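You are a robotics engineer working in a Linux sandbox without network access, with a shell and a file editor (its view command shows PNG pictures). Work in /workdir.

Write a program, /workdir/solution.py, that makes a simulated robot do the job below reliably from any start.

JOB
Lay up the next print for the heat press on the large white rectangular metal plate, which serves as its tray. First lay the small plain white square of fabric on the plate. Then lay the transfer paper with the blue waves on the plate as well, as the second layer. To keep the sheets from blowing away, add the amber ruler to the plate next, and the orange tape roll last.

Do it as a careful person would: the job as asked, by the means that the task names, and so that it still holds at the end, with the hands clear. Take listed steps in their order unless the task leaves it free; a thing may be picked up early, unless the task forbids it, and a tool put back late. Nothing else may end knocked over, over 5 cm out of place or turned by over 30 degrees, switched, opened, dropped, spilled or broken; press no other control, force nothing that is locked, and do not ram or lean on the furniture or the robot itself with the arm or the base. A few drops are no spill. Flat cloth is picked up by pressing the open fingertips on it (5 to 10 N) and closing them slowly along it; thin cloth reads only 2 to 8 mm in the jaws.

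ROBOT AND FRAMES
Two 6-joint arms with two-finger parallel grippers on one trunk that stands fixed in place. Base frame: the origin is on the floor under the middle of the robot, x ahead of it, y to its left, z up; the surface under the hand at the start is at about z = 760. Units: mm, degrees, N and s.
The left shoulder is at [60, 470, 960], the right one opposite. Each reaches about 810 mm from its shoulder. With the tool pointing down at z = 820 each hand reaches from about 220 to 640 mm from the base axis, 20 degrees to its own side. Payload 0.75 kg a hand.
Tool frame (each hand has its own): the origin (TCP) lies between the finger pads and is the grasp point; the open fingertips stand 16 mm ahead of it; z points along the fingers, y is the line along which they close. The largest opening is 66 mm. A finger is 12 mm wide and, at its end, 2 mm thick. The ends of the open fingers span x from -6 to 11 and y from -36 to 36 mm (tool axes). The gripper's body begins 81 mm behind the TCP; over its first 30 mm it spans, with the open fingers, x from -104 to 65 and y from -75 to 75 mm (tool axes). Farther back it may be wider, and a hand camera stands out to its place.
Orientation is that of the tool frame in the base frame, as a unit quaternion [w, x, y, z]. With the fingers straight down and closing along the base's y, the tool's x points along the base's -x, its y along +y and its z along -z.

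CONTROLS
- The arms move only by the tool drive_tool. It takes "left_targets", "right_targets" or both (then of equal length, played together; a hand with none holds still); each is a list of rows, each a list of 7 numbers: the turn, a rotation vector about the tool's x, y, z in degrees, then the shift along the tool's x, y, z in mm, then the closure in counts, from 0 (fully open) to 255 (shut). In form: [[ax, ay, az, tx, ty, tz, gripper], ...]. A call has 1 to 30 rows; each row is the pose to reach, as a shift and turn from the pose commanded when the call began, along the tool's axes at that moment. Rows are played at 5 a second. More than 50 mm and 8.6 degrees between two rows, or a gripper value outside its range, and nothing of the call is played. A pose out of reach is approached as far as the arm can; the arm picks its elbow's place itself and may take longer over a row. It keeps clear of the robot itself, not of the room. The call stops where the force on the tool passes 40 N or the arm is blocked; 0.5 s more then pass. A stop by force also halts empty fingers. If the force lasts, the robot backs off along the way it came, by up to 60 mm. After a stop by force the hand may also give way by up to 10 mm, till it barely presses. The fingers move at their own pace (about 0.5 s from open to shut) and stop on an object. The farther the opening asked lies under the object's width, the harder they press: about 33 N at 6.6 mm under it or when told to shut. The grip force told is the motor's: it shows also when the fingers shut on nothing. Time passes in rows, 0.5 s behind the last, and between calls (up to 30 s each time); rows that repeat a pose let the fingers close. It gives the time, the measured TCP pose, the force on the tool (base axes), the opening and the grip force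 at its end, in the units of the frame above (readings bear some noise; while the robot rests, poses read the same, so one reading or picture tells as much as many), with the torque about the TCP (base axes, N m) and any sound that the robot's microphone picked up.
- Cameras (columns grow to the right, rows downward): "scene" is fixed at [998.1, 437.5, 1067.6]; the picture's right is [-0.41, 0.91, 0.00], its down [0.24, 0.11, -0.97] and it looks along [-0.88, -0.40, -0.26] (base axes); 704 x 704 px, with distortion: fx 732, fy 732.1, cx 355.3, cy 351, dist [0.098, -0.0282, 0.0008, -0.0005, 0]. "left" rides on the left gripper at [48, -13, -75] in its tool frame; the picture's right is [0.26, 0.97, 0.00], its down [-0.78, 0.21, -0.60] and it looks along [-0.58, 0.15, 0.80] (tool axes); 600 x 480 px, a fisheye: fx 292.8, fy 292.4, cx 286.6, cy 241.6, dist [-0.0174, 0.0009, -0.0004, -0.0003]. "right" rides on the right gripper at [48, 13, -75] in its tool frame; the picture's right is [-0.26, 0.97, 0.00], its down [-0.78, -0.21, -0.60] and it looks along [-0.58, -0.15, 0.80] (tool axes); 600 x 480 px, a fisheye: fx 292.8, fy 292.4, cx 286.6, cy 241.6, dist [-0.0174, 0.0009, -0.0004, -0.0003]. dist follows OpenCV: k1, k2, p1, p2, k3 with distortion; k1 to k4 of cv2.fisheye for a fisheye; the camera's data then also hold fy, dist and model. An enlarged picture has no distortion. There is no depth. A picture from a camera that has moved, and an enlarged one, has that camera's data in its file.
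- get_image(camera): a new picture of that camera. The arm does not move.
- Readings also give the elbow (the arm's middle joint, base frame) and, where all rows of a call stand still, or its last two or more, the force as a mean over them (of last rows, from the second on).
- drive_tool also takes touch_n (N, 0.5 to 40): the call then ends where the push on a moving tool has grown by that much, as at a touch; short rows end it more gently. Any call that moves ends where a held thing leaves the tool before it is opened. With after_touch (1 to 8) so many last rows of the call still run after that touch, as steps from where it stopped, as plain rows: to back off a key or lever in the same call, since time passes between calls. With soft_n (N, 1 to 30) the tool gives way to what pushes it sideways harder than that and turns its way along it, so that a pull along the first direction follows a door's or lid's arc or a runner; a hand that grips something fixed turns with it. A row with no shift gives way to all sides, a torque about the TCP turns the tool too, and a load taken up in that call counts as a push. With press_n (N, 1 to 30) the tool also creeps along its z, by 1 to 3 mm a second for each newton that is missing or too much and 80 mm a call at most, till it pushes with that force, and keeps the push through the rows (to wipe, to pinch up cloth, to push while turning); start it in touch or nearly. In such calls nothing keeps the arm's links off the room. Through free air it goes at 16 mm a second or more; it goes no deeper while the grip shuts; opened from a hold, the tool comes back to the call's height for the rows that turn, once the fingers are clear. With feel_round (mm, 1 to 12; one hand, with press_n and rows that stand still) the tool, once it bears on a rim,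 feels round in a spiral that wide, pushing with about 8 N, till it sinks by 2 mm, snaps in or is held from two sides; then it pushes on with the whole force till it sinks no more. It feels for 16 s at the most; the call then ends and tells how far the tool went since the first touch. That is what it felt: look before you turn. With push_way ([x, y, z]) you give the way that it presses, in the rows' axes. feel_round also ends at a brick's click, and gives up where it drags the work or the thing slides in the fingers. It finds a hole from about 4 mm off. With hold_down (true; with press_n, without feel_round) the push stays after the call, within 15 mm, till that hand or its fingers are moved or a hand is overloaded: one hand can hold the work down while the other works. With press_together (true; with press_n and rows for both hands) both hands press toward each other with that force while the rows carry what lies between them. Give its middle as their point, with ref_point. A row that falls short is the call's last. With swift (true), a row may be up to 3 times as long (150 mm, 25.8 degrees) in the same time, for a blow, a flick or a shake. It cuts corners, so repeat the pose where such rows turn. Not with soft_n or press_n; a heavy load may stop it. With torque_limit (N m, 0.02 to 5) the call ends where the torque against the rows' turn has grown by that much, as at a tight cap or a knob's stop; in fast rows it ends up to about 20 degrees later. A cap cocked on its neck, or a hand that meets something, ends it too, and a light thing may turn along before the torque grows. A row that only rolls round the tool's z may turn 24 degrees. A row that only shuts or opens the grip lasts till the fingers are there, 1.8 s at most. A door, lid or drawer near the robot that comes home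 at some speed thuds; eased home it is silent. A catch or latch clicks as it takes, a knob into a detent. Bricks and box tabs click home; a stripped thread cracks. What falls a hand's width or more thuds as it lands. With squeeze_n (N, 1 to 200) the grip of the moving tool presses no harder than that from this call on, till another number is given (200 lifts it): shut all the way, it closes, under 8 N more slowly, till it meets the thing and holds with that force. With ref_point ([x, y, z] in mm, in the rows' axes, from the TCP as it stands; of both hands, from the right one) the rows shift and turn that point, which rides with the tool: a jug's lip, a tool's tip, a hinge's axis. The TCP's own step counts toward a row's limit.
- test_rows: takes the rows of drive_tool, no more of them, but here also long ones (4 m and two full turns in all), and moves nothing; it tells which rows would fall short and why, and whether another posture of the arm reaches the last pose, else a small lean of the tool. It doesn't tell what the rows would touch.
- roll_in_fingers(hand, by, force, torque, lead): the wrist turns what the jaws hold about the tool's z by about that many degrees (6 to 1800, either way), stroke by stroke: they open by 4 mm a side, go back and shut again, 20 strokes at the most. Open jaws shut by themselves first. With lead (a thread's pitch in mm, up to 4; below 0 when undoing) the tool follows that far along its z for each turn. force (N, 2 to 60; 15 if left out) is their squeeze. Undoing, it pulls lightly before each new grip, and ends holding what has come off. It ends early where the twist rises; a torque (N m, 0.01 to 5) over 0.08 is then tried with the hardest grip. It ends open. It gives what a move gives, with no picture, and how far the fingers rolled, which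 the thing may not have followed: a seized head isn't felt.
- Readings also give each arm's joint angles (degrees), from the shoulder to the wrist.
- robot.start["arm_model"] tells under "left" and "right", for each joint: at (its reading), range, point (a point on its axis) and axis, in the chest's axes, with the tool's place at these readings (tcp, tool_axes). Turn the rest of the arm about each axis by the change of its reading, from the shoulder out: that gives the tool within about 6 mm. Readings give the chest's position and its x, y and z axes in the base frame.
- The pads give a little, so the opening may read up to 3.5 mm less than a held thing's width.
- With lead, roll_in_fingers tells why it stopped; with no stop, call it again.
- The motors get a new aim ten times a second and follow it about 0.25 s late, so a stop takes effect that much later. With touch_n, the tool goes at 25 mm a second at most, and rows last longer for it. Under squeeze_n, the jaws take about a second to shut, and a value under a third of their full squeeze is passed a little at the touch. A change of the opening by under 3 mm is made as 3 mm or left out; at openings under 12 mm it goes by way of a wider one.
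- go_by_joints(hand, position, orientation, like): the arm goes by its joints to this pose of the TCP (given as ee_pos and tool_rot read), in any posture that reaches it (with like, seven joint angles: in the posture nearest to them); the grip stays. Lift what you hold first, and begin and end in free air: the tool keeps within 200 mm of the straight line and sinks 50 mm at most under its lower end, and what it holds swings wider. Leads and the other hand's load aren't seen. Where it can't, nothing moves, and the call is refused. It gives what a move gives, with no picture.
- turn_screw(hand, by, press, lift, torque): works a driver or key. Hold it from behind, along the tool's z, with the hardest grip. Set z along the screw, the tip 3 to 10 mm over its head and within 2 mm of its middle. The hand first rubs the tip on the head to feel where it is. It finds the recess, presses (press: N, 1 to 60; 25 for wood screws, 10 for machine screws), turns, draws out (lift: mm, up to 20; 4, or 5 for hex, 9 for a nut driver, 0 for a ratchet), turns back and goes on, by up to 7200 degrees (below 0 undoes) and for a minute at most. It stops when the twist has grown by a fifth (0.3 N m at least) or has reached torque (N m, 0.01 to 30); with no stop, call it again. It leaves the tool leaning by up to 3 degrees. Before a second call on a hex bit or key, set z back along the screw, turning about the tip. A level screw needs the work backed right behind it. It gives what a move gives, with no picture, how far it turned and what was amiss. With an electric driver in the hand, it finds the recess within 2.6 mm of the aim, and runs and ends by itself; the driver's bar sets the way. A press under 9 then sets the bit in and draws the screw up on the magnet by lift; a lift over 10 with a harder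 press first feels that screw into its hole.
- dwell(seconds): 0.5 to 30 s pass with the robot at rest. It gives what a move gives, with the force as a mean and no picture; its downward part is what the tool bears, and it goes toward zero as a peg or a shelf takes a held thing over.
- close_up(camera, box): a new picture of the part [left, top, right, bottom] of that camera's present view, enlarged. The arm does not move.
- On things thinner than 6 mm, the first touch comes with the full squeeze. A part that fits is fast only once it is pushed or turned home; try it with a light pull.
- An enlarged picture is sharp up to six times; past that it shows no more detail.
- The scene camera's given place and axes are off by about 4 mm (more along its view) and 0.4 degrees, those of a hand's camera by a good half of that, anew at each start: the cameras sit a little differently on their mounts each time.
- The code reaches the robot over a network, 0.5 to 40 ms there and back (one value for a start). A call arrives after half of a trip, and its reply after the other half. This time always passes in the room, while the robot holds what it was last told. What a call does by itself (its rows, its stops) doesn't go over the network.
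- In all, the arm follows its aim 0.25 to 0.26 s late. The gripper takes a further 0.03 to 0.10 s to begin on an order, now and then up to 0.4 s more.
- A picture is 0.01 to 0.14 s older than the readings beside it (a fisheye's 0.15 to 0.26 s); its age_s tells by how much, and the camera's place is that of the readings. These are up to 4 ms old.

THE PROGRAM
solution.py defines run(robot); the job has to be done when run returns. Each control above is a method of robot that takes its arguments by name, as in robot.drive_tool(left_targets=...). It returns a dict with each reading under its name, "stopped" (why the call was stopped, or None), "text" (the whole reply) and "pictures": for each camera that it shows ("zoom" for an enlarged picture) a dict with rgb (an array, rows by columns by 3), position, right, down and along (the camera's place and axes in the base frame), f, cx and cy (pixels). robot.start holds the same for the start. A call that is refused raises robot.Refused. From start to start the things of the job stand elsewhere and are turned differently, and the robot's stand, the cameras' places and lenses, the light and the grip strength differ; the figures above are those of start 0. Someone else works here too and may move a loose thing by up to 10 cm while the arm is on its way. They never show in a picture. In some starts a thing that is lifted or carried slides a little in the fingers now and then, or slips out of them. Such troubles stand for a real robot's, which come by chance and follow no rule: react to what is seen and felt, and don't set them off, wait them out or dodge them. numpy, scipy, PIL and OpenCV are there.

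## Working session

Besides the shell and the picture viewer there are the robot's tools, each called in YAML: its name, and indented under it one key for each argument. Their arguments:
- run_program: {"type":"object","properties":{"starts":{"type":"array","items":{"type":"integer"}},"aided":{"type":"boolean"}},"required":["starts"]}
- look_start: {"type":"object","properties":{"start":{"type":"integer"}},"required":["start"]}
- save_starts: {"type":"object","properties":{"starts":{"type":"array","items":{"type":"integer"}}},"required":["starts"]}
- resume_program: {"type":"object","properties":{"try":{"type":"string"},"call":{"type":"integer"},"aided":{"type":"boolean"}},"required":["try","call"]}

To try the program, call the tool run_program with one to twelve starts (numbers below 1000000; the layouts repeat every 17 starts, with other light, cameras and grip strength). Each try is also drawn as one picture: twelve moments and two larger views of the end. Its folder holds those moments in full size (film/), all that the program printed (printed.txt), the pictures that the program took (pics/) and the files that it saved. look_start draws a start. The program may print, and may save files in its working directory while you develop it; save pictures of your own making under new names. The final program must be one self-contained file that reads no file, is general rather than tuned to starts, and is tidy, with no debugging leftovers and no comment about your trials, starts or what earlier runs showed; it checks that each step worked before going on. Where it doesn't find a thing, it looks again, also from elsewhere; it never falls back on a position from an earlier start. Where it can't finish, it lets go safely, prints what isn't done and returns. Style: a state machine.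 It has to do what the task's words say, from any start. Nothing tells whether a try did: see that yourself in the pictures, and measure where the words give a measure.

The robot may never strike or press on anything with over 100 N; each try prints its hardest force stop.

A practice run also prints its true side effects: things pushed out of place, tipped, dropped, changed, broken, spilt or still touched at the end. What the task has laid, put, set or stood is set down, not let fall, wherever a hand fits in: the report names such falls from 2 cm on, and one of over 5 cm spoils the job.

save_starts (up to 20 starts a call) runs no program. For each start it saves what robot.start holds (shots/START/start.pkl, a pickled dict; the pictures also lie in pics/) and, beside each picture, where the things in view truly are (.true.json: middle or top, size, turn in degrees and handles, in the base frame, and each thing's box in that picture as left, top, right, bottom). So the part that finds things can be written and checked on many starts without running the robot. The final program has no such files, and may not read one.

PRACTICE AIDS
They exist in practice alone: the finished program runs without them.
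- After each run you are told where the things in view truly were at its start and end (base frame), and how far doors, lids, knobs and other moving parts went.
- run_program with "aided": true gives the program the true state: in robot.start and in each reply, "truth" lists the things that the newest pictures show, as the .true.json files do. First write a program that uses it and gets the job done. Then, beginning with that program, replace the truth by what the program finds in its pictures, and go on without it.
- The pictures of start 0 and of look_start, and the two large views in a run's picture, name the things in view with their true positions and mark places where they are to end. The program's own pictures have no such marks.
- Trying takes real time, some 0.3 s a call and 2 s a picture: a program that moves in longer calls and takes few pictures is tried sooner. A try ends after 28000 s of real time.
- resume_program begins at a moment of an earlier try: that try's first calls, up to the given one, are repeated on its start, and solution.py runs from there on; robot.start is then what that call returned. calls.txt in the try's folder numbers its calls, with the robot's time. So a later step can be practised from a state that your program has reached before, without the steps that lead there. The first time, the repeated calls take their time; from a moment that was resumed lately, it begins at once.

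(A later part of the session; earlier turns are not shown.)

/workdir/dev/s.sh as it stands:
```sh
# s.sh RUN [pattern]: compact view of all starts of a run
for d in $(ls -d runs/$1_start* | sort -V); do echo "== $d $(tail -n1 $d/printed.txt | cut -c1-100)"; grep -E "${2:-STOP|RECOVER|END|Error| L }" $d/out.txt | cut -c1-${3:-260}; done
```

run_program:
  starts: [221,222,223,224,225,226,227,228,229,230,231,232]
  aided: true

```text
start 221: the program ran to its end; ended at 239 s after 118 calls; force stops 0; side effects: none; picture: runs/020_start221/film.png
truly, at the start (base frame, mm): blank fabric patch middle [440.0, -140.0, 761.0], its own corners [[397.0, -98.0, 761.0], [403.0, -188.0, 761.0], [483.0, -182.0, 761.0], [477.0, -92.0, 761.0]], 100% lying open; blank photo plate middle [339.0, 118.0, 761.0], turned 104.0 degrees; wave transfer middle [320.0, -140.0, 760.0], its own corners [[275.0, -86.0, 760.0], [266.0, -186.0, 760.0], [365.0, -194.0, 760.0], [374.0, -95.0, 760.0]], 100% lying open; amber ruler middle [454.0, 289.0, 761.0], turned 92.0 degrees; heat tape roll middle [335.0, 309.0, 766.0], turned -4.0 degrees; lint roller middle [523.0, 204.0, 786.0], turned -86.0 degrees; flower transfer middle [570.0, 420.0, 760.0], its own corners [[515.0, 464.0, 760.0], [526.0, 365.0, 760.0], [625.0, 375.0, 760.0], [615.0, 475.0, 760.0]], 100% lying open; sticky roll middle [526.0, 150.0, 786.0], turned to 0.0 degrees (shut 0.0, open 360.0)
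truly, at the end (base frame, mm): blank fabric patch middle [345.0, 116.0, 762.0], its own corners [[292.0, 145.0, 762.0], [325.0, 62.0, 768.0], [398.0, 88.0, 762.0], [367.0, 172.0, 762.0]], 100% lying open; blank photo plate middle [339.0, 118.0, 761.0], turned 104.0 degrees; wave transfer middle [334.0, 123.0, 766.0], its own corners [[367.0, 182.0, 762.0], [273.0, 150.0, 761.0], [296.0, 81.0, 775.0], [388.0, 88.0, 762.0]], 90% lying open; amber ruler middle [331.0, 138.0, 768.0], turned -163.0 degrees; heat tape roll middle [351.0, 100.0, 776.0], turned -48.0 degrees; flower transfer middle [570.0, 420.0, 760.0], its own corners [[515.0, 464.0, 760.0], [526.0, 365.0, 760.0], [625.0, 375.0, 760.0], [615.0, 475.0, 760.0]], 100% lying open; lint roller middle [523.0, 204.0, 786.0], turned -86.0 degrees; sticky roll middle [526.0, 150.0, 786.0], turned to 0.0 degrees (shut 0.0, open 360.0)
truly, parts that move: sticky roll turns from 0 (shut) to 360 (open) degrees: 0 at the start, 0 to 0 on the way, 0 at the end
The print is laid up.

start 222: the program ran to its end; ended at 270 s after 134 calls; force stops 0; side effects: none; picture: runs/020_start222/film.png
truly, at the start (base frame, mm): blank fabric patch middle [490.0, -40.0, 761.0], its own corners [[447.0, 2.0, 761.0], [453.0, -88.0, 761.0], [533.0, -82.0, 761.0], [527.0, 8.0, 761.0]], 100% lying open; blank photo plate middle [401.0, 129.0, 761.0], turned 114.0 degrees; wave transfer middle [370.0, -40.0, 760.0], its own corners [[325.0, 14.0, 760.0], [316.0, -86.0, 760.0], [415.0, -94.0, 760.0], [424.0, 5.0, 760.0]], 100% lying open; amber ruler middle [435.0, 509.0, 761.0], turned -166.0 degrees; heat tape roll middle [356.0, 376.0, 766.0], turned -86.0 degrees; lint roller middle [573.0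, 322.0, 786.0], turned -86.0 degrees; sticky roll middle [576.0, 268.0, 786.0], turned to 0.0 degrees (shut 0.0, open 360.0); flower transfer middle [620.0, 520.0, 760.0], its own corners [[565.0, 564.0, 760.0], [576.0, 465.0, 760.0], [675.0, 475.0, 760.0], [665.0, 575.0, 760.0]], 100% lying open
truly, at the end (base frame, mm): blank fabric patch middle [400.0, 148.0, 762.0], its own corners [[427.0, 201.0, 762.0], [344.0, 169.0, 763.0], [373.0, 95.0, 762.0], [457.0, 127.0, 762.0]], 100% lying open; blank photo plate middle [397.0, 151.0, 761.0], turned 104.0 degrees; wave transfer middle [394.0, 148.0, 764.0], its own corners [[351.0, 93.0, 763.0], [450.0, 107.0, 762.0], [433.0, 204.0, 761.0], [347.0, 192.0, 761.0]], 100% lying open; amber ruler middle [403.0, 128.0, 765.0], turned -167.0 degrees; heat tape roll middle [393.0, 165.0, 774.0], turned -129.0 degrees; lint roller middle [573.0, 322.0, 786.0], turned -86.0 degrees; flower transfer middle [620.0, 520.0, 760.0], its own corners [[565.0, 564.0, 760.0], [576.0, 465.0, 760.0], [675.0, 475.0, 760.0], [665.0, 575.0, 760.0]], 100% lying open; sticky roll middle [576.0, 268.0, 786.0], turned to 0.0 degrees (shut 0.0, open 360.0)
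truly, parts that move: sticky roll turns from 0 (shut) to 360 (open) degrees: 0 at the start, 0 to 0 on the way, 0 at the end
The print is laid up.

start 223: the program ran to its end; ended at 222 s after 113 calls; force stops 0; side effects: none; picture: runs/020_start223/film.png
truly, at the start (base frame, mm): blank fabric patch middle [490.0, -90.0, 761.0], its own corners [[447.0, -48.0, 761.0], [453.0, -138.0, 761.0], [533.0, -132.0, 761.0], [527.0, -42.0, 761.0]], 100% lying open; blank photo plate middle [512.0, 50.0, 761.0], turned -90.0 degrees; wave transfer middle [370.0, -90.0, 760.0], its own corners [[325.0, -36.0, 760.0], [316.0, -135.0, 760.0], [415.0, -144.0, 760.0], [424.0, -45.0, 760.0]], 100% lying open; amber ruler middle [582.0, 220.0, 761.0], turned -90.0 degrees; heat tape roll middle [489.0, 180.0, 766.0], turned 37.0 degrees; lint roller middle [685.0, 110.0, 786.0], turned -86.0 degrees; sticky roll middle [688.0, 56.0, 786.0], turned to 0.0 degrees (shut 0.0, open 360.0)
truly, at the end (base frame, mm): blank fabric patch middle [508.0, 53.0, 762.0], its own corners [[539.0, 104.0, 762.0], [454.0, 77.0, 762.0], [478.0, 1.0, 763.0], [563.0, 28.0, 762.0]], 100% lying open; blank photo plate middle [512.0, 50.0, 761.0], turned -90.0 degrees; wave transfer middle [509.0, 53.0, 764.0], its own corners [[463.0, 4.0, 761.0], [551.0, 1.0, 761.0], [561.0, 100.0, 762.0], [461.0, 102.0, 761.0]], 99% lying open; amber ruler middle [511.0, 78.0, 765.0], turned -1.0 degrees; heat tape roll middle [512.0, 41.0, 776.0], turned -5.0 degrees; flower transfer middle [620.0, 470.0, 760.0], its own corners [[565.0, 514.0, 760.0], [576.0, 415.0, 760.0], [675.0, 426.0, 760.0], [664.0, 525.0, 760.0]], 100% lying open
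truly, parts that move: sticky roll turns from 0 (shut) to 360 (open) degrees: 0 at the start, 0 to 0 on the way, 0 at the end
The print is laid up.

start 224: the program ran to its end; ended at 246 s after 127 calls; force stops 0; side effects: none; picture: runs/020_start224/film.png
truly, at the start (base frame, mm): blank fabric patch middle [490.0, -40.0, 761.0], its own corners [[447.0, 2.0, 761.0], [453.0, -88.0, 761.0], [533.0, -82.0, 761.0], [527.0, 8.0, 761.0]], 100% lying open; blank photo plate middle [346.0, 215.0, 761.0], turned -11.0 degrees; wave transfer middle [370.0, -40.0, 760.0], its own corners [[325.0, 14.0, 760.0], [316.0, -86.0, 760.0], [415.0, -94.0, 760.0], [424.0, 5.0, 760.0]], 100% lying open; amber ruler middle [438.0, 559.0, 761.0], turned -124.0 degrees; heat tape roll middle [332.0, 423.0, 766.0], turned -46.0 degrees; lint roller middle [573.0, 329.0, 786.0], turned -86.0 degrees; sticky roll middle [576.0, 275.0, 786.0], turned to 0.0 degrees (shut 0.0, open 360.0); flower transfer middle [620.0, 520.0, 760.0], its own corners [[565.0, 564.0, 760.0], [576.0, 465.0, 760.0], [675.0, 475.0, 760.0], [665.0, 575.0, 760.0]], 100% lying open
truly, at the end (base frame, mm): blank fabric patch middle [345.0, 204.0, 762.0], its own corners [[329.0, 261.0, 762.0], [290.0, 181.0, 762.0], [363.0, 147.0, 762.0], [400.0, 229.0, 762.0]], 100% lying open; blank photo plate middle [346.0, 215.0, 761.0], turned -11.0 degrees; wave transfer middle [347.0, 215.0, 765.0], its own corners [[302.0, 266.0, 761.0], [290.0, 179.0, 762.0], [387.0, 158.0, 762.0], [401.0, 257.0, 763.0]], 100% lying open; amber ruler middle [372.0, 208.0, 765.0], turned 77.0 degrees; heat tape roll middle [334.0, 216.0, 773.0], turned -67.0 degrees; lint roller middle [573.0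, 329.0, 786.0], turned -86.0 degrees; flower transfer middle [620.0, 520.0, 760.0], its own corners [[565.0, 564.0, 760.0], [576.0, 465.0, 760.0], [675.0, 475.0, 760.0], [665.0, 575.0, 760.0]], 100% lying open; sticky roll middle [576.0, 275.0, 786.0], turned to 0.0 degrees (shut 0.0, open 360.0)
truly, parts that move: sticky roll turns from 0 (shut) to 360 (open) degrees: 0 at the start, 0 to 0 on the way, 0 at the end
The print is laid up.

start 225: the program ran to its end; ended at 213 s after 112 calls; force stops 0; side effects: none; picture: runs/020_start225/film.png
truly, at the start (base frame, mm): blank fabric patch middle [440.0, -140.0, 761.0], its own corners [[397.0, -98.0, 761.0], [403.0, -188.0, 761.0], [483.0, -182.0, 761.0], [477.0, -92.0, 761.0]], 100% lying open; blank photo plate middle [339.0, 19.0, 761.0], turned 122.0 degrees; wave transfer middle [320.0, -140.0, 760.0], its own corners [[275.0, -86.0, 760.0], [266.0, -185.0, 760.0], [365.0, -194.0, 760.0], [374.0, -95.0, 760.0]], 100% lying open; amber ruler middle [416.0, 234.0, 761.0], turned -151.0 degrees; heat tape roll middle [255.0, 268.0, 766.0], turned 37.0 degrees; lint roller middle [523.0, 106.0, 786.0], turned -86.0 degrees; sticky roll middle [526.0, 52.0, 786.0], turned to 0.0 degrees (shut 0.0, open 360.0); flower transfer middle [570.0, 420.0, 760.0], its own corners [[515.0, 464.0, 760.0], [526.0, 365.0, 760.0], [625.0, 376.0, 760.0], [614.0, 475.0, 760.0]], 100% lying open
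truly, at the end (base frame, mm): blank fabric patch middle [344.0, 24.0, 762.0], its own corners [[286.0, 40.0, 762.0], [335.0, -35.0, 762.0], [402.0, 9.0, 762.0], [352.0, 84.0, 762.0]], 100% lying open; blank photo plate middle [339.0, 19.0, 761.0], turned 121.0 degrees; wave transfer middle [333.0, 22.0, 764.0], its own corners [[347.0, 91.0, 763.0], [264.0, 34.0, 763.0], [323.0, -45.0, 764.0], [400.0, 7.0, 762.0]], 100% lying open; amber ruler middle [326.0, 34.0, 764.0], turned -149.0 degrees; heat tape roll middle [346.0, 10.0, 774.0], turned 5.0 degrees; flower transfer middle [570.0, 420.0, 760.0], its own corners [[515.0, 464.0, 760.0], [526.0, 365.0, 760.0], [625.0, 376.0, 760.0], [614.0, 475.0, 760.0]], 100% lying open; lint roller middle [523.0, 106.0, 786.0], turned -86.0 degrees
truly, parts that move: sticky roll turns from 0 (shut) to 360 (open) degrees: 0 at the start, 0 to 0 on the way, 0 at the end
The print is laid up.

start 226: the program ran to its end; ended at 201 s after 113 calls; force stops 0; side effects: none; picture: runs/020_start226/film.png
truly, at the start (base frame, mm): blank fabric patch middle [490.0, -40.0, 761.0], its own corners [[447.0, 2.0, 761.0], [453.0, -88.0, 761.0], [533.0, -82.0, 761.0], [527.0, 8.0, 761.0]], 100% lying open; blank photo plate middle [389.0, 114.0, 761.0], turned 82.0 degrees; wave transfer middle [370.0, -40.0, 760.0], its own corners [[325.0, 14.0, 760.0], [316.0, -86.0, 760.0], [415.0, -94.0, 760.0], [424.0, 5.0, 760.0]], 100% lying open; amber ruler middle [440.0, 492.0, 761.0], turned -42.0 degrees; heat tape roll middle [395.0, 283.0, 766.0], turned -12.0 degrees; lint roller middle [573.0, 247.0, 786.0], turned -86.0 degrees; sticky roll middle [576.0, 193.0, 786.0], turned to 0.0 degrees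 (shut 0.0, open 360.0); flower transfer middle [620.0, 520.0, 760.0], its own corners [[565.0, 564.0, 760.0], [576.0, 465.0, 760.0], [675.0, 475.0, 760.0], [665.0, 575.0, 760.0]], 100% lying open
truly, at the end (base frame, mm): blank fabric patch middle [386.0, 117.0, 762.0], its own corners [[337.0, 82.0, 762.0], [401.0, 108.0, 762.0], [436.0, 150.0, 762.0], [347.0, 161.0, 762.0]], 99% lying open; blank photo plate middle [389.0, 114.0, 761.0], turned 82.0 degrees; wave transfer middle [387.0, 116.0, 765.0], its own corners [[355.0, 169.0, 782.0], [331.0, 75.0, 763.0], [430.0, 61.0, 761.0], [437.0, 159.0, 761.0]], 98% lying open; amber ruler middle [385.0, 89.0, 765.0], turned -9.0 degrees; heat tape roll middle [390.0, 126.0, 776.0], turned -77.0 degrees; flower transfer middle [620.0, 520.0, 760.0], its own corners [[565.0, 564.0, 760.0], [576.0, 465.0, 760.0], [675.0, 475.0, 760.0], [665.0, 575.0, 760.0]], 100% lying open; lint roller middle [573.0, 247.0, 786.0], turned -86.0 degrees; sticky roll middle [576.0, 193.0, 786.0], turned to 0.0 degrees (shut 0.0, open 360.0)
truly, parts that move: sticky roll turns from 0 (shut) to 360 (open) degrees: 0 at the start, 0 to 0 on the way, 0 at the end
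The print is laid up.

start 227: the program ran to its end; ended at 205 s after 112 calls; force stops 0; side effects: none; picture: runs/020_start227/film.png
truly, at the start (base frame, mm): blank fabric patch middle [490.0, -40.0, 761.0], its own corners [[447.0, 2.0, 761.0], [453.0, -88.0, 761.0], [533.0, -82.0, 761.0], [527.0, 8.0, 761.0]], 100% lying open; blank photo plate middle [367.0, 104.0, 761.0], turned 72.0 degrees; wave transfer middle [370.0, -40.0, 760.0], its own corners [[325.0, 14.0, 760.0], [316.0, -86.0, 760.0], [415.0, -94.0, 760.0], [424.0, 5.0, 760.0]], 100% lying open; amber ruler middle [498.0, 255.0, 761.0], turned -80.0 degrees; heat tape roll middle [351.0, 292.0, 766.0], turned 173.0 degrees; lint roller middle [616.0, 160.0, 786.0], turned -86.0 degrees; flower transfer middle [620.0, 520.0, 760.0], its own corners [[565.0, 564.0, 760.0], [576.0, 465.0, 760.0], [675.0, 475.0, 760.0], [665.0, 575.0, 760.0]], 100% lying open; sticky roll middle [619.0, 106.0, 786.0], turned to 0.0 degrees (shut 0.0, open 360.0)
truly, at the end (base frame, mm): blank fabric patch middle [370.0, 104.0, 762.0], its own corners [[314.0, 82.0, 762.0], [398.0, 52.0, 762.0], [425.0, 127.0, 762.0], [340.0, 157.0, 762.0]], 100% lying open; blank photo plate middle [367.0, 104.0, 761.0], turned 72.0 degrees; wave transfer middle [365.0, 99.0, 765.0], its own corners [[335.0, 159.0, 778.0], [303.0, 67.0, 762.0], [399.0, 38.0, 762.0], [421.0, 135.0, 761.0]], 100% lying open; amber ruler middle [355.0, 84.0, 765.0], turned -18.0 degrees; heat tape roll middle [371.0, 114.0, 775.0], turned 103.0 degrees; flower transfer middle [620.0, 520.0, 760.0], its own corners [[565.0, 564.0, 760.0], [576.0, 465.0, 760.0], [675.0, 475.0, 760.0], [665.0, 575.0, 760.0]], 100%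 lying open
truly, parts that move: sticky roll turns from 0 (shut) to 360 (open) degrees: 0 at the start, 0 to 0 on the way, 0 at the end
The print is laid up.

start 228: the program ran to its end; ended at 223 s after 125 calls; force stops 0; side effects: none; picture: runs/020_start228/film.png
truly, at the start (base frame, mm): blank fabric patch middle [440.0, -40.0, 761.0], its own corners [[397.0, 2.0, 761.0], [403.0, -88.0, 761.0], [483.0, -82.0, 761.0], [477.0, 8.0, 761.0]], 100% lying open; blank photo plate middle [385.0, 150.0, 761.0], turned 74.0 degrees; wave transfer middle [320.0, -40.0, 760.0], its own corners [[275.0, 14.0, 760.0], [266.0, -86.0, 760.0], [365.0, -94.0, 760.0], [374.0, 5.0, 760.0]], 100% lying open; amber ruler middle [437.0, 456.0, 761.0], turned -33.0 degrees; heat tape roll middle [254.0, 387.0, 766.0], turned -177.0 degrees; lint roller middle [523.0, 225.0, 786.0], turned -86.0 degrees; sticky roll middle [526.0, 171.0, 786.0], turned to 0.0 degrees (shut 0.0, open 360.0); flower transfer middle [570.0, 520.0, 760.0], its own corners [[515.0, 564.0, 760.0], [526.0, 465.0, 760.0], [625.0, 475.0, 760.0], [615.0, 575.0, 760.0]], 100% lying open
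truly, at the end (base frame, mm): blank fabric patch middle [386.0, 143.0, 762.0], its own corners [[333.0, 114.0, 762.0], [398.0, 131.0, 762.0], [440.0, 169.0, 762.0], [353.0, 191.0, 762.0]], 100% lying open; blank photo plate middle [385.0, 150.0, 761.0], turned 74.0 degrees; wave transfer middle [387.0, 151.0, 764.0], its own corners [[330.0, 117.0, 762.0], [418.0, 90.0, 762.0], [449.0, 184.0, 762.0], [352.0, 211.0, 762.0]], 100% lying open; amber ruler middle [392.0, 170.0, 765.0], turned -16.0 degrees; heat tape roll middle [381.0, 137.0, 775.0], turned 52.0 degrees; flower transfer middle [570.0, 520.0, 760.0], its own corners [[515.0, 564.0, 760.0], [526.0, 465.0, 760.0], [625.0, 475.0, 760.0], [615.0, 575.0, 760.0]], 100% lying open; lint roller middle [523.0, 225.0, 786.0], turned -86.0 degrees; sticky roll middle [526.0, 171.0, 786.0], turned to 0.0 degrees (shut 0.0, open 360.0)
truly, parts that move: sticky roll turns from 0 (shut) to 360 (open) degrees: 0 at the start, 0 to 0 on the way, 0 at the end
The print is laid up.

start 229: the program ran to its end; ended at 220 s after 113 calls; force stops 0; side effects: none; picture: runs/020_start229/film.png
truly, at the start (base frame, mm): blank fabric patch middle [440.0, -90.0, 761.0], its own corners [[397.0, -48.0, 761.0], [403.0, -138.0, 761.0], [483.0, -132.0, 761.0], [477.0, -42.0, 761.0]], 100% lying open; blank photo plate middle [431.0, 50.0, 761.0], turned -90.0 degrees; wave transfer middle [320.0, -90.0, 760.0], its own corners [[275.0, -36.0, 760.0], [266.0, -136.0, 760.0], [365.0, -144.0, 760.0], [374.0, -45.0, 760.0]], 100% lying open; amber ruler middle [501.0, 220.0, 761.0], turned -90.0 degrees; heat tape roll middle [362.0, 201.0, 766.0], turned 175.0 degrees; lint roller middle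 [604.0, 110.0, 786.0], turned -86.0 degrees; sticky roll middle [607.0, 56.0, 786.0], turned to 0.0 degrees (shut 0.0, open 360.0); flower transfer middle [570.0, 470.0, 760.0], its own corners [[515.0, 514.0, 760.0], [526.0, 415.0, 760.0], [625.0, 425.0, 760.0], [615.0, 525.0, 760.0]], 100% lying open
truly, at the end (base frame, mm): blank fabric patch middle [429.0, 53.0, 762.0], its own corners [[390.0, 8.0, 765.0], [478.0, 19.0, 762.0], [468.0, 98.0, 762.0], [380.0, 87.0, 762.0]], 100% lying open; blank photo plate middle [431.0, 50.0, 761.0], turned -90.0 degrees; wave transfer middle [431.0, 57.0, 764.0], its own corners [[391.0, 4.0, 764.0], [483.0, 13.0, 763.0], [475.0, 112.0, 763.0], [375.0, 100.0, 763.0]], 100% lying open; amber ruler middle [428.0, 59.0, 765.0], turned -3.0 degrees; heat tape roll middle [432.0, 39.0, 775.0], turned 135.0 degrees; flower transfer middle [570.0, 470.0, 760.0], its own corners [[515.0, 514.0, 760.0], [526.0, 415.0, 760.0], [625.0, 425.0, 760.0], [615.0, 525.0, 760.0]], 100% lying open
truly, parts that move: sticky roll turns from 0 (shut) to 360 (open) degrees: 0 at the start, 0 to 0 on the way, 0 at the end
The print is laid up.

start 230: the program ran to its end; ended at 203 s after 107 calls; force stops 0; side effects: none; picture: runs/020_start230/film.png
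truly, at the start (base frame, mm): blank fabric patch middle [440.0, -90.0, 761.0], its own corners [[397.0, -48.0, 761.0], [403.0, -138.0, 761.0], [483.0, -132.0, 761.0], [477.0, -42.0, 761.0]], 100% lying open; blank photo plate middle [439.0, 51.0, 761.0], turned 81.0 degrees; wave transfer middle [320.0, -90.0, 760.0], its own corners [[275.0, -36.0, 760.0], [266.0, -136.0, 760.0], [365.0, -144.0, 760.0], [374.0, -45.0, 760.0]], 100% lying open; amber ruler middle [425.0, 323.0, 761.0], turned 21.0 degrees; heat tape roll middle [249.0, 213.0, 766.0], turned 136.0 degrees; lint roller middle [586.0, 110.0, 786.0], turned -86.0 degrees; sticky roll middle [589.0, 56.0, 786.0], turned to 0.0 degrees (shut 0.0, open 360.0); flower transfer middle [570.0, 470.0, 760.0], its own corners [[515.0, 514.0, 760.0], [526.0, 415.0, 760.0], [625.0, 425.0, 760.0], [615.0, 525.0, 760.0]], 100% lying open
truly, at the end (base frame, mm): blank fabric patch middle [442.0, 53.0, 762.0], its own corners [[394.0, 19.0, 762.0], [482.0, 8.0, 763.0], [492.0, 88.0, 762.0], [403.0, 98.0, 762.0]], 100% lying open; blank photo plate middle [439.0, 51.0, 761.0], turned 81.0 degrees; wave transfer middle [437.0, 52.0, 764.0], its own corners [[388.0, 7.0, 761.0], [474.0, -3.0, 761.0], [492.0, 95.0, 763.0], [392.0, 105.0, 762.0]], 97% lying open; amber ruler middle [442.0, 76.0, 765.0], turned -10.0 degrees; heat tape roll middle [437.0, 38.0, 775.0], turned 47.0 degrees; flower transfer middle [570.0, 470.0, 760.0], its own corners [[515.0, 514.0, 760.0], [526.0, 415.0, 760.0], [625.0, 425.0, 760.0], [615.0, 525.0, 760.0]], 100% lying open
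truly, parts that move: sticky roll turns from 0 (shut) to 360 (open) degrees: 0 at the start, 0 to 0 on the way, 0 at the end
The print is laid up.

start 231: the program ran to its end; ended at 225 s after 121 calls; force stops 0; side effects: none; picture: runs/020_start231/film.png
truly, at the start (base frame, mm): blank fabric patch middle [490.0, -90.0, 761.0], its own corners [[447.0, -48.0, 761.0], [453.0, -138.0, 761.0], [533.0, -132.0, 761.0], [527.0, -42.0, 761.0]], 100% lying open; blank photo plate middle [447.0, 50.0, 761.0], turned -90.0 degrees; wave transfer middle [370.0, -90.0, 760.0], its own corners [[325.0, -36.0, 760.0], [316.0, -136.0, 760.0], [415.0, -144.0, 760.0], [424.0, -45.0, 760.0]], 100% lying open; amber ruler middle [468.0, 295.0, 761.0], turned -19.0 degrees; heat tape roll middle [437.0, 181.0, 766.0], turned -81.0 degrees; sticky roll middle [623.0, 56.0, 786.0], turned to 0.0 degrees (shut 0.0, open 360.0); lint roller middle [620.0, 110.0, 786.0], turned -86.0 degrees
truly, at the end (base frame, mm): blank fabric patch middle [434.0, 54.0, 762.0], its own corners [[469.0, 103.0, 762.0], [382.0, 83.0, 762.0], [399.0, 5.0, 762.0], [487.0, 25.0, 762.0]], 100% lying open; blank photo plate middle [447.0, 50.0, 761.0], turned -90.0 degrees; wave transfer middle [443.0, 54.0, 765.0], its own corners [[490.0, 106.0, 762.0], [390.0, 98.0, 763.0], [402.0, 1.0, 764.0], [491.0, 8.0, 765.0]], 98% lying open; amber ruler middle [444.0, 67.0, 765.0], turned 4.0 degrees; heat tape roll middle [450.0, 38.0, 776.0], turned -124.0 degrees; flower transfer middle [620.0, 470.0, 760.0], its own corners [[565.0, 514.0, 760.0], [576.0, 415.0, 760.0], [675.0, 425.0, 760.0], [665.0, 525.0, 760.0]], 100% lying open
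truly, parts that move: sticky roll turns from 0 (shut) to 360 (open) degrees: 0 at the start, 0 to 0 on the way, 0 at the end
The print is laid up.

start 232: the program ran to its end; ended at 236 s after 119 calls; force stops 0; side effects: none; picture: runs/020_start232/film.png
truly, at the start (base frame, mm): blank fabric patch middle [440.0, -140.0, 761.0], its own corners [[397.0, -98.0, 761.0], [403.0, -188.0, 761.0], [483.0, -182.0, 761.0], [477.0, -92.0, 761.0]], 100% lying open; blank photo plate middle [426.0, 43.0, 761.0], turned 89.0 degrees; wave transfer middle [320.0, -140.0, 760.0], its own corners [[275.0, -86.0, 760.0], [266.0, -186.0, 760.0], [365.0, -194.0, 760.0], [374.0, -95.0, 760.0]], 100% lying open; amber ruler middle [442.0, 324.0, 761.0], turned -143.0 degrees; heat tape roll middle [287.0, 267.0, 766.0], turned -113.0 degrees; lint roller middle [523.0, 153.0, 786.0], turned -86.0 degrees; sticky roll middle [526.0, 99.0, 786.0], turned to 0.0 degrees (shut 0.0, open 360.0); flower transfer middle [570.0, 420.0, 760.0], its own corners [[515.0, 464.0, 760.0], [526.0, 365.0, 760.0], [625.0, 375.0, 760.0], [615.0, 475.0, 760.0]], 100% lying open
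truly, at the end (base frame, mm): blank fabric patch middle [423.0, 45.0, 762.0], its own corners [[462.0, 91.0, 762.0], [374.0, 78.0, 765.0], [384.0, 0.0, 762.0], [473.0, 11.0, 762.0]], 100% lying open; blank photo plate middle [426.0, 43.0, 761.0], turned 89.0 degrees; wave transfer middle [423.0, 42.0, 765.0], its own corners [[469.0, 87.0, 764.0], [379.0, 92.0, 771.0], [372.0, -6.0, 763.0], [472.0, -6.0, 762.0]], 97% lying open; amber ruler middle [424.0, 22.0, 765.0], turned 180.0 degrees; heat tape roll middle [426.0, 50.0, 777.0], turned -146.0 degrees; flower transfer middle [570.0, 420.0, 760.0], its own corners [[515.0, 464.0, 760.0], [526.0, 365.0, 760.0], [625.0, 375.0, 760.0], [615.0, 475.0, 760.0]], 100% lying open; lint roller middle [523.0, 153.0, 786.0], turned -86.0 degrees
truly, parts that move: sticky roll turns from 0 (shut) to 360 (open) degrees: 0 at the start, 0 to 0 on the way, 0 at the end
The print is laid up.
```

```bash
cd /workdir; python dev/fh.py 020; python dev/ph.py 020 | cut -c1-110; sh dev/s.sh 020 'STOP|-> RECOVER|END|Error| L |DRAG|ASIDE|APPROACH -> PLAN' 230 | sed -E 's/END pla at//; s/onpla?t?e?//; s/The print is laid up.//'; python dev/fr.py 020 | tail -3
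```

```text
t221 r 15/40 st 486/565 | -58, -5 y 32 o0.27 | -12,-19 y 24 o0.55 |   4,  0 y  0 o1.00 | drift 1,2 h3 2,4 h3
t222 r 20/45 st 553/565 |  -5, 33 y 32 o0.38 |  10, -8 y 20 o0.80 |   0,  0 y  5 o1.00 | drift -2,-1 h0 -5,-1 h0
t223 r 15/45 st 529/567 | -33, 33 y 23 o0.33 |   8, -5 y 24 o0.82 |   3, -1 y 17 o1.00 | drift -1,0 h5 -3,-2 h3
t224 l 35/35 st 564/326 | -51,  4 y 15 o0.29 |   2,  1 y -2 o0.91 |   0,  6 y-10 o1.00 | drift -1,1 h2 -5,2 h3
t225 r 5/10  st 506/544 | -35, -5 y  0 o0.26 |   7, -4 y -3 o0.85 |   1, -7 y  1 o1.00 | drift 2,-3 h0 2,-3 h0
t226 l 30/30 st 569/421 | -44,  1 y -1 o0.22 |  -6, -4 y 15 o0.65 |  -7, -6 y 18 o0.93 | drift 0,2 h2 2,3 h2
t227 l 35/35 st 559/392 | -47,  0 y 18 o0.31 | -10,-20 y 44 o0.55 |  -2,  3 y  1 o1.00 | drift 1,1 h2 3,3 h2
t228 l 20/20 st 559/397 | -46, -1 y  1 o0.31 |  -3, -9 y  9 o0.80 |   0, -5 y 15 o0.98 | drift 0,2 h1 1,4 h1
t229 l 35/35 st 568/507 | -56, -3 y 14 o0.24 |   4, -8 y  5 o0.84 |  -1, -2 y  7 o1.00 | drift 1,1 h1 2,2 h1
t230 l 35/35 st 567/492 | -46,  3 y  0 o0.27 |   5, -4 y -3 o0.88 |  -2,  1 y  0 o1.00 | drift 1,1 h1 2,3 h1
t231 r 15/40 st 525/564 |  -3, 31 y 31 o0.37 |   9,-10 y 12 o0.84 |   1, -3 y  6 o1.00 | drift -1,-1 h3 -2,-3 h3
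t232 r 10/35 st 470/563 | -16, 39 y 29 o0.32 |   3, -8 y 21 o0.78 |   0,  2 y 11 o1.00 | drift -2,-2 h1 -2,-2 h0
== runs/020_start221 
118  339 118 y194 on fab -6 3 y7 open 1.00 top 8 cz [2, 8, 2, 2] | wav 6 -9 y-2 open 0.90 top 16 cz [2, 1, 15, 2] | rul 3 -21 y3 z [1, 14] tilt 7 | tap -7 20 y28 z [1, 32] tilt 11
== runs/020_start222 
 36 PLAN -> APPROACH DRAG wave transfer left grip [0.0, 20.0] y270 o14 lean 35/35 berth [352.0, 0.0, -5.0] tw -47/-48 st 496/447 cost 75.1
 42 APPROACH -> DRAG 
 47 DRAG -> CHECK 
134  397 151 y194 on fab -2 4 y7 open 1.00 top 4 cz [2, 3, 2, 2] | wav 2 2 y-6 open 1.00 top 15 cz [3, 2, 1, 1] | rul -0 24 y-1 z [3, 7] tilt 2 | tap 0 -15 y37 z [5, 23] tilt 3
== runs/020_start223 
113  512 50 y0  fab -4 2 y18 open 1.00 top 3 cz [2, 2, 3, 2] | wav -3 2 y-2 open 0.99 top 17 cz [1, 1, 2, 1] | rul -1 28 y-1 z [3, 7] tilt 3 | tap 0 -9 y-5 z [6, 25] tilt 4
== runs/020_start224 
101 APPROACH -> PLAN 
127  346 215 y79 onp fab -10 -2 y-14 open 1.00 top 6 cz [2, 2, 2, 2] | wav -0 1 y3 open 1.00 top 16 cz [1, 2, 2, 3] | rul -2 -27 y-2 z [3, 6] tilt 1 | tap -1 12 y34 z [6, 20] tilt 1
== runs/020_start225 
112  339 19 y211 onp fab -7 -2 y2 open 1.00 top 3 cz [2, 2, 2, 2] | wav 3 -5 y3 open 1.00 top 13 cz [3, 3, 4, 2] | rul 3 -20 y0 z [3, 6] tilt 0 | tap -1 11 y-26 z [5, 23] tilt 3
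== runs/020_start226 
113  389 114 y172 on fab 10 -10 y14 open 0.99 top 4 cz [2, 2, 2, 2] | wav 1 -2 y-1 open 0.98 top 22 cz [22, 3, 1, 1] | rul 0 25 y-1 z [2, 9] tilt 5 | tap 1 -12 y21 z [6, 26] tilt 5
== runs/020_start227 
112  367 104 y162 on fab -2 -1 y-2 open 1.00 top 2 cz [2, 2, 2, 2] | wav 1 5 y2 open 1.00 top 18 cz [18, 2, 2, 1] | rul 5 23 y0 z [3, 7] tilt 1 | tap -1 -11 y31 z [5, 25] tilt 4
== runs/020_start228 
 99 APPROACH -> PLAN 
104       L tap at 255 457 y-178  210 -259 y18 z [0, 12] tilt 0
106       L tap at 255 457 y-178  210 -259 y18 z [0, 12] tilt 0
125  385 150 y164 on fab 4 -0 y14 open 1.00 top 5 cz [2, 2, 2, 2] | wav -2 -1 y-0 open 1.00 top 14 cz [2, 2, 2, 2] | rul -1 -21 y0 z [3, 6] tilt 1 | tap 0 14 y-22 z [5, 26] tilt 4
== runs/020_start229 
113  431 50 y0  fab -2 3 y7 open 1.00 top 5 cz [5, 2, 2, 2] | wav 0 7 y6 open 1.00 top 14 cz [4, 3, 3, 3] | rul -3 9 y-3 z [3, 7] tilt 2 | tap 1 -11 y-45 z [3, 28] tilt 6
== runs/020_start230 
107  439 51 y171 onp fab -3 -3 y2 open 1.00 top 5 cz [2, 3, 2, 2] | wav 2 0 y3 open 0.97 top 17 cz [1, 1, 3, 2] | rul 1 -25 y-1 z [3, 8] tilt 3 | tap -0 13 y-34 z [5, 25] tilt 3
== runs/020_start231 
 72 APPROACH -> PLAN 
121  447 50 y0  fab -13 4 y13 open 1.00 top 3 cz [2, 2, 2, 2] | wav -4 3 y5 open 0.98 top 15 cz [2, 3, 4, 5] | rul -3 17 y4 z [3, 8] tilt 3 | tap 3 -12 y-34 z [4, 27] tilt 5
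== runs/020_start232 
119  426 43 y179 onp fab 3 -2 y9 open 1.00 top 5 cz [2, 5, 2, 2] | wav 3 1 y-1 open 0.97 top 16 cz [4, 11, 3, 2] | rul 2 21 y1 z [2, 8] tilt 3 | tap 0 -7 y35 z [3, 31] tilt 7
0 237 [-4.  -2.7 -1.  -0.2  0.9  2.5  4.2]
450 131 [-4.3 -3.  -1.2  0.1  1.9  4.3  5.2]
530 264 [-5.9 -4.9 -1.6 -0.   1.7  4.8  7.1]Traceback (most recent call last):
  File "/workdir/dev/ph.py", line 20, in <module>
    cv2.imwrite('dev/m.png',np.vstack([np.hstack(ims[i:i+5]) for i in range(0,len(ims),5)]))
                            ~~~~~~~~~^^^^^^^^^^^^^^^^^^^^^^^^^^^^^^^^^^^^^^^^^^^^^^^^^^^^^^
    return _nx.concatenate(arrs, 0, dtype=dtype, casting=casting)
           ~~~~~~~~~~~~~~~^^^^^^^^^^^^^^^^^^^^^^^^^^^^^^^^^^^^^^^
ValueError: need at least one array to concatenate
```

```bash
cd /workdir && ls && ls runs | tail -5 && wc -l src/*.py && cat dev/build.sh && cat dev/s.sh
```

```text
dev
pics
runs
shots
solution.py
src
start0
020_start228
020_start229
020_start230
020_start231
020_start232
  152 src/10_base.py
  241 src/20_arm.py
  303 src/30_vision.py
  205 src/40_table.py
  298 src/50_plan.py
  305 src/60_job.py
 1504 total
cd /workdir; cat src/[1-6]*.py "$@" > solution.py; python -m py_compile solution.py && rm -rf __pycache__
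# s.sh RUN [pattern]: compact view of all starts of a run
for d in $(ls -d runs/$1_start* | sort -V); do echo "== $d $(tail -n1 $d/printed.txt | cut -c1-100)"; grep -E "${2:-STOP|RECOVER|END|Error| L }" $d/out.txt | cut -c1-${3:-260}; done
```

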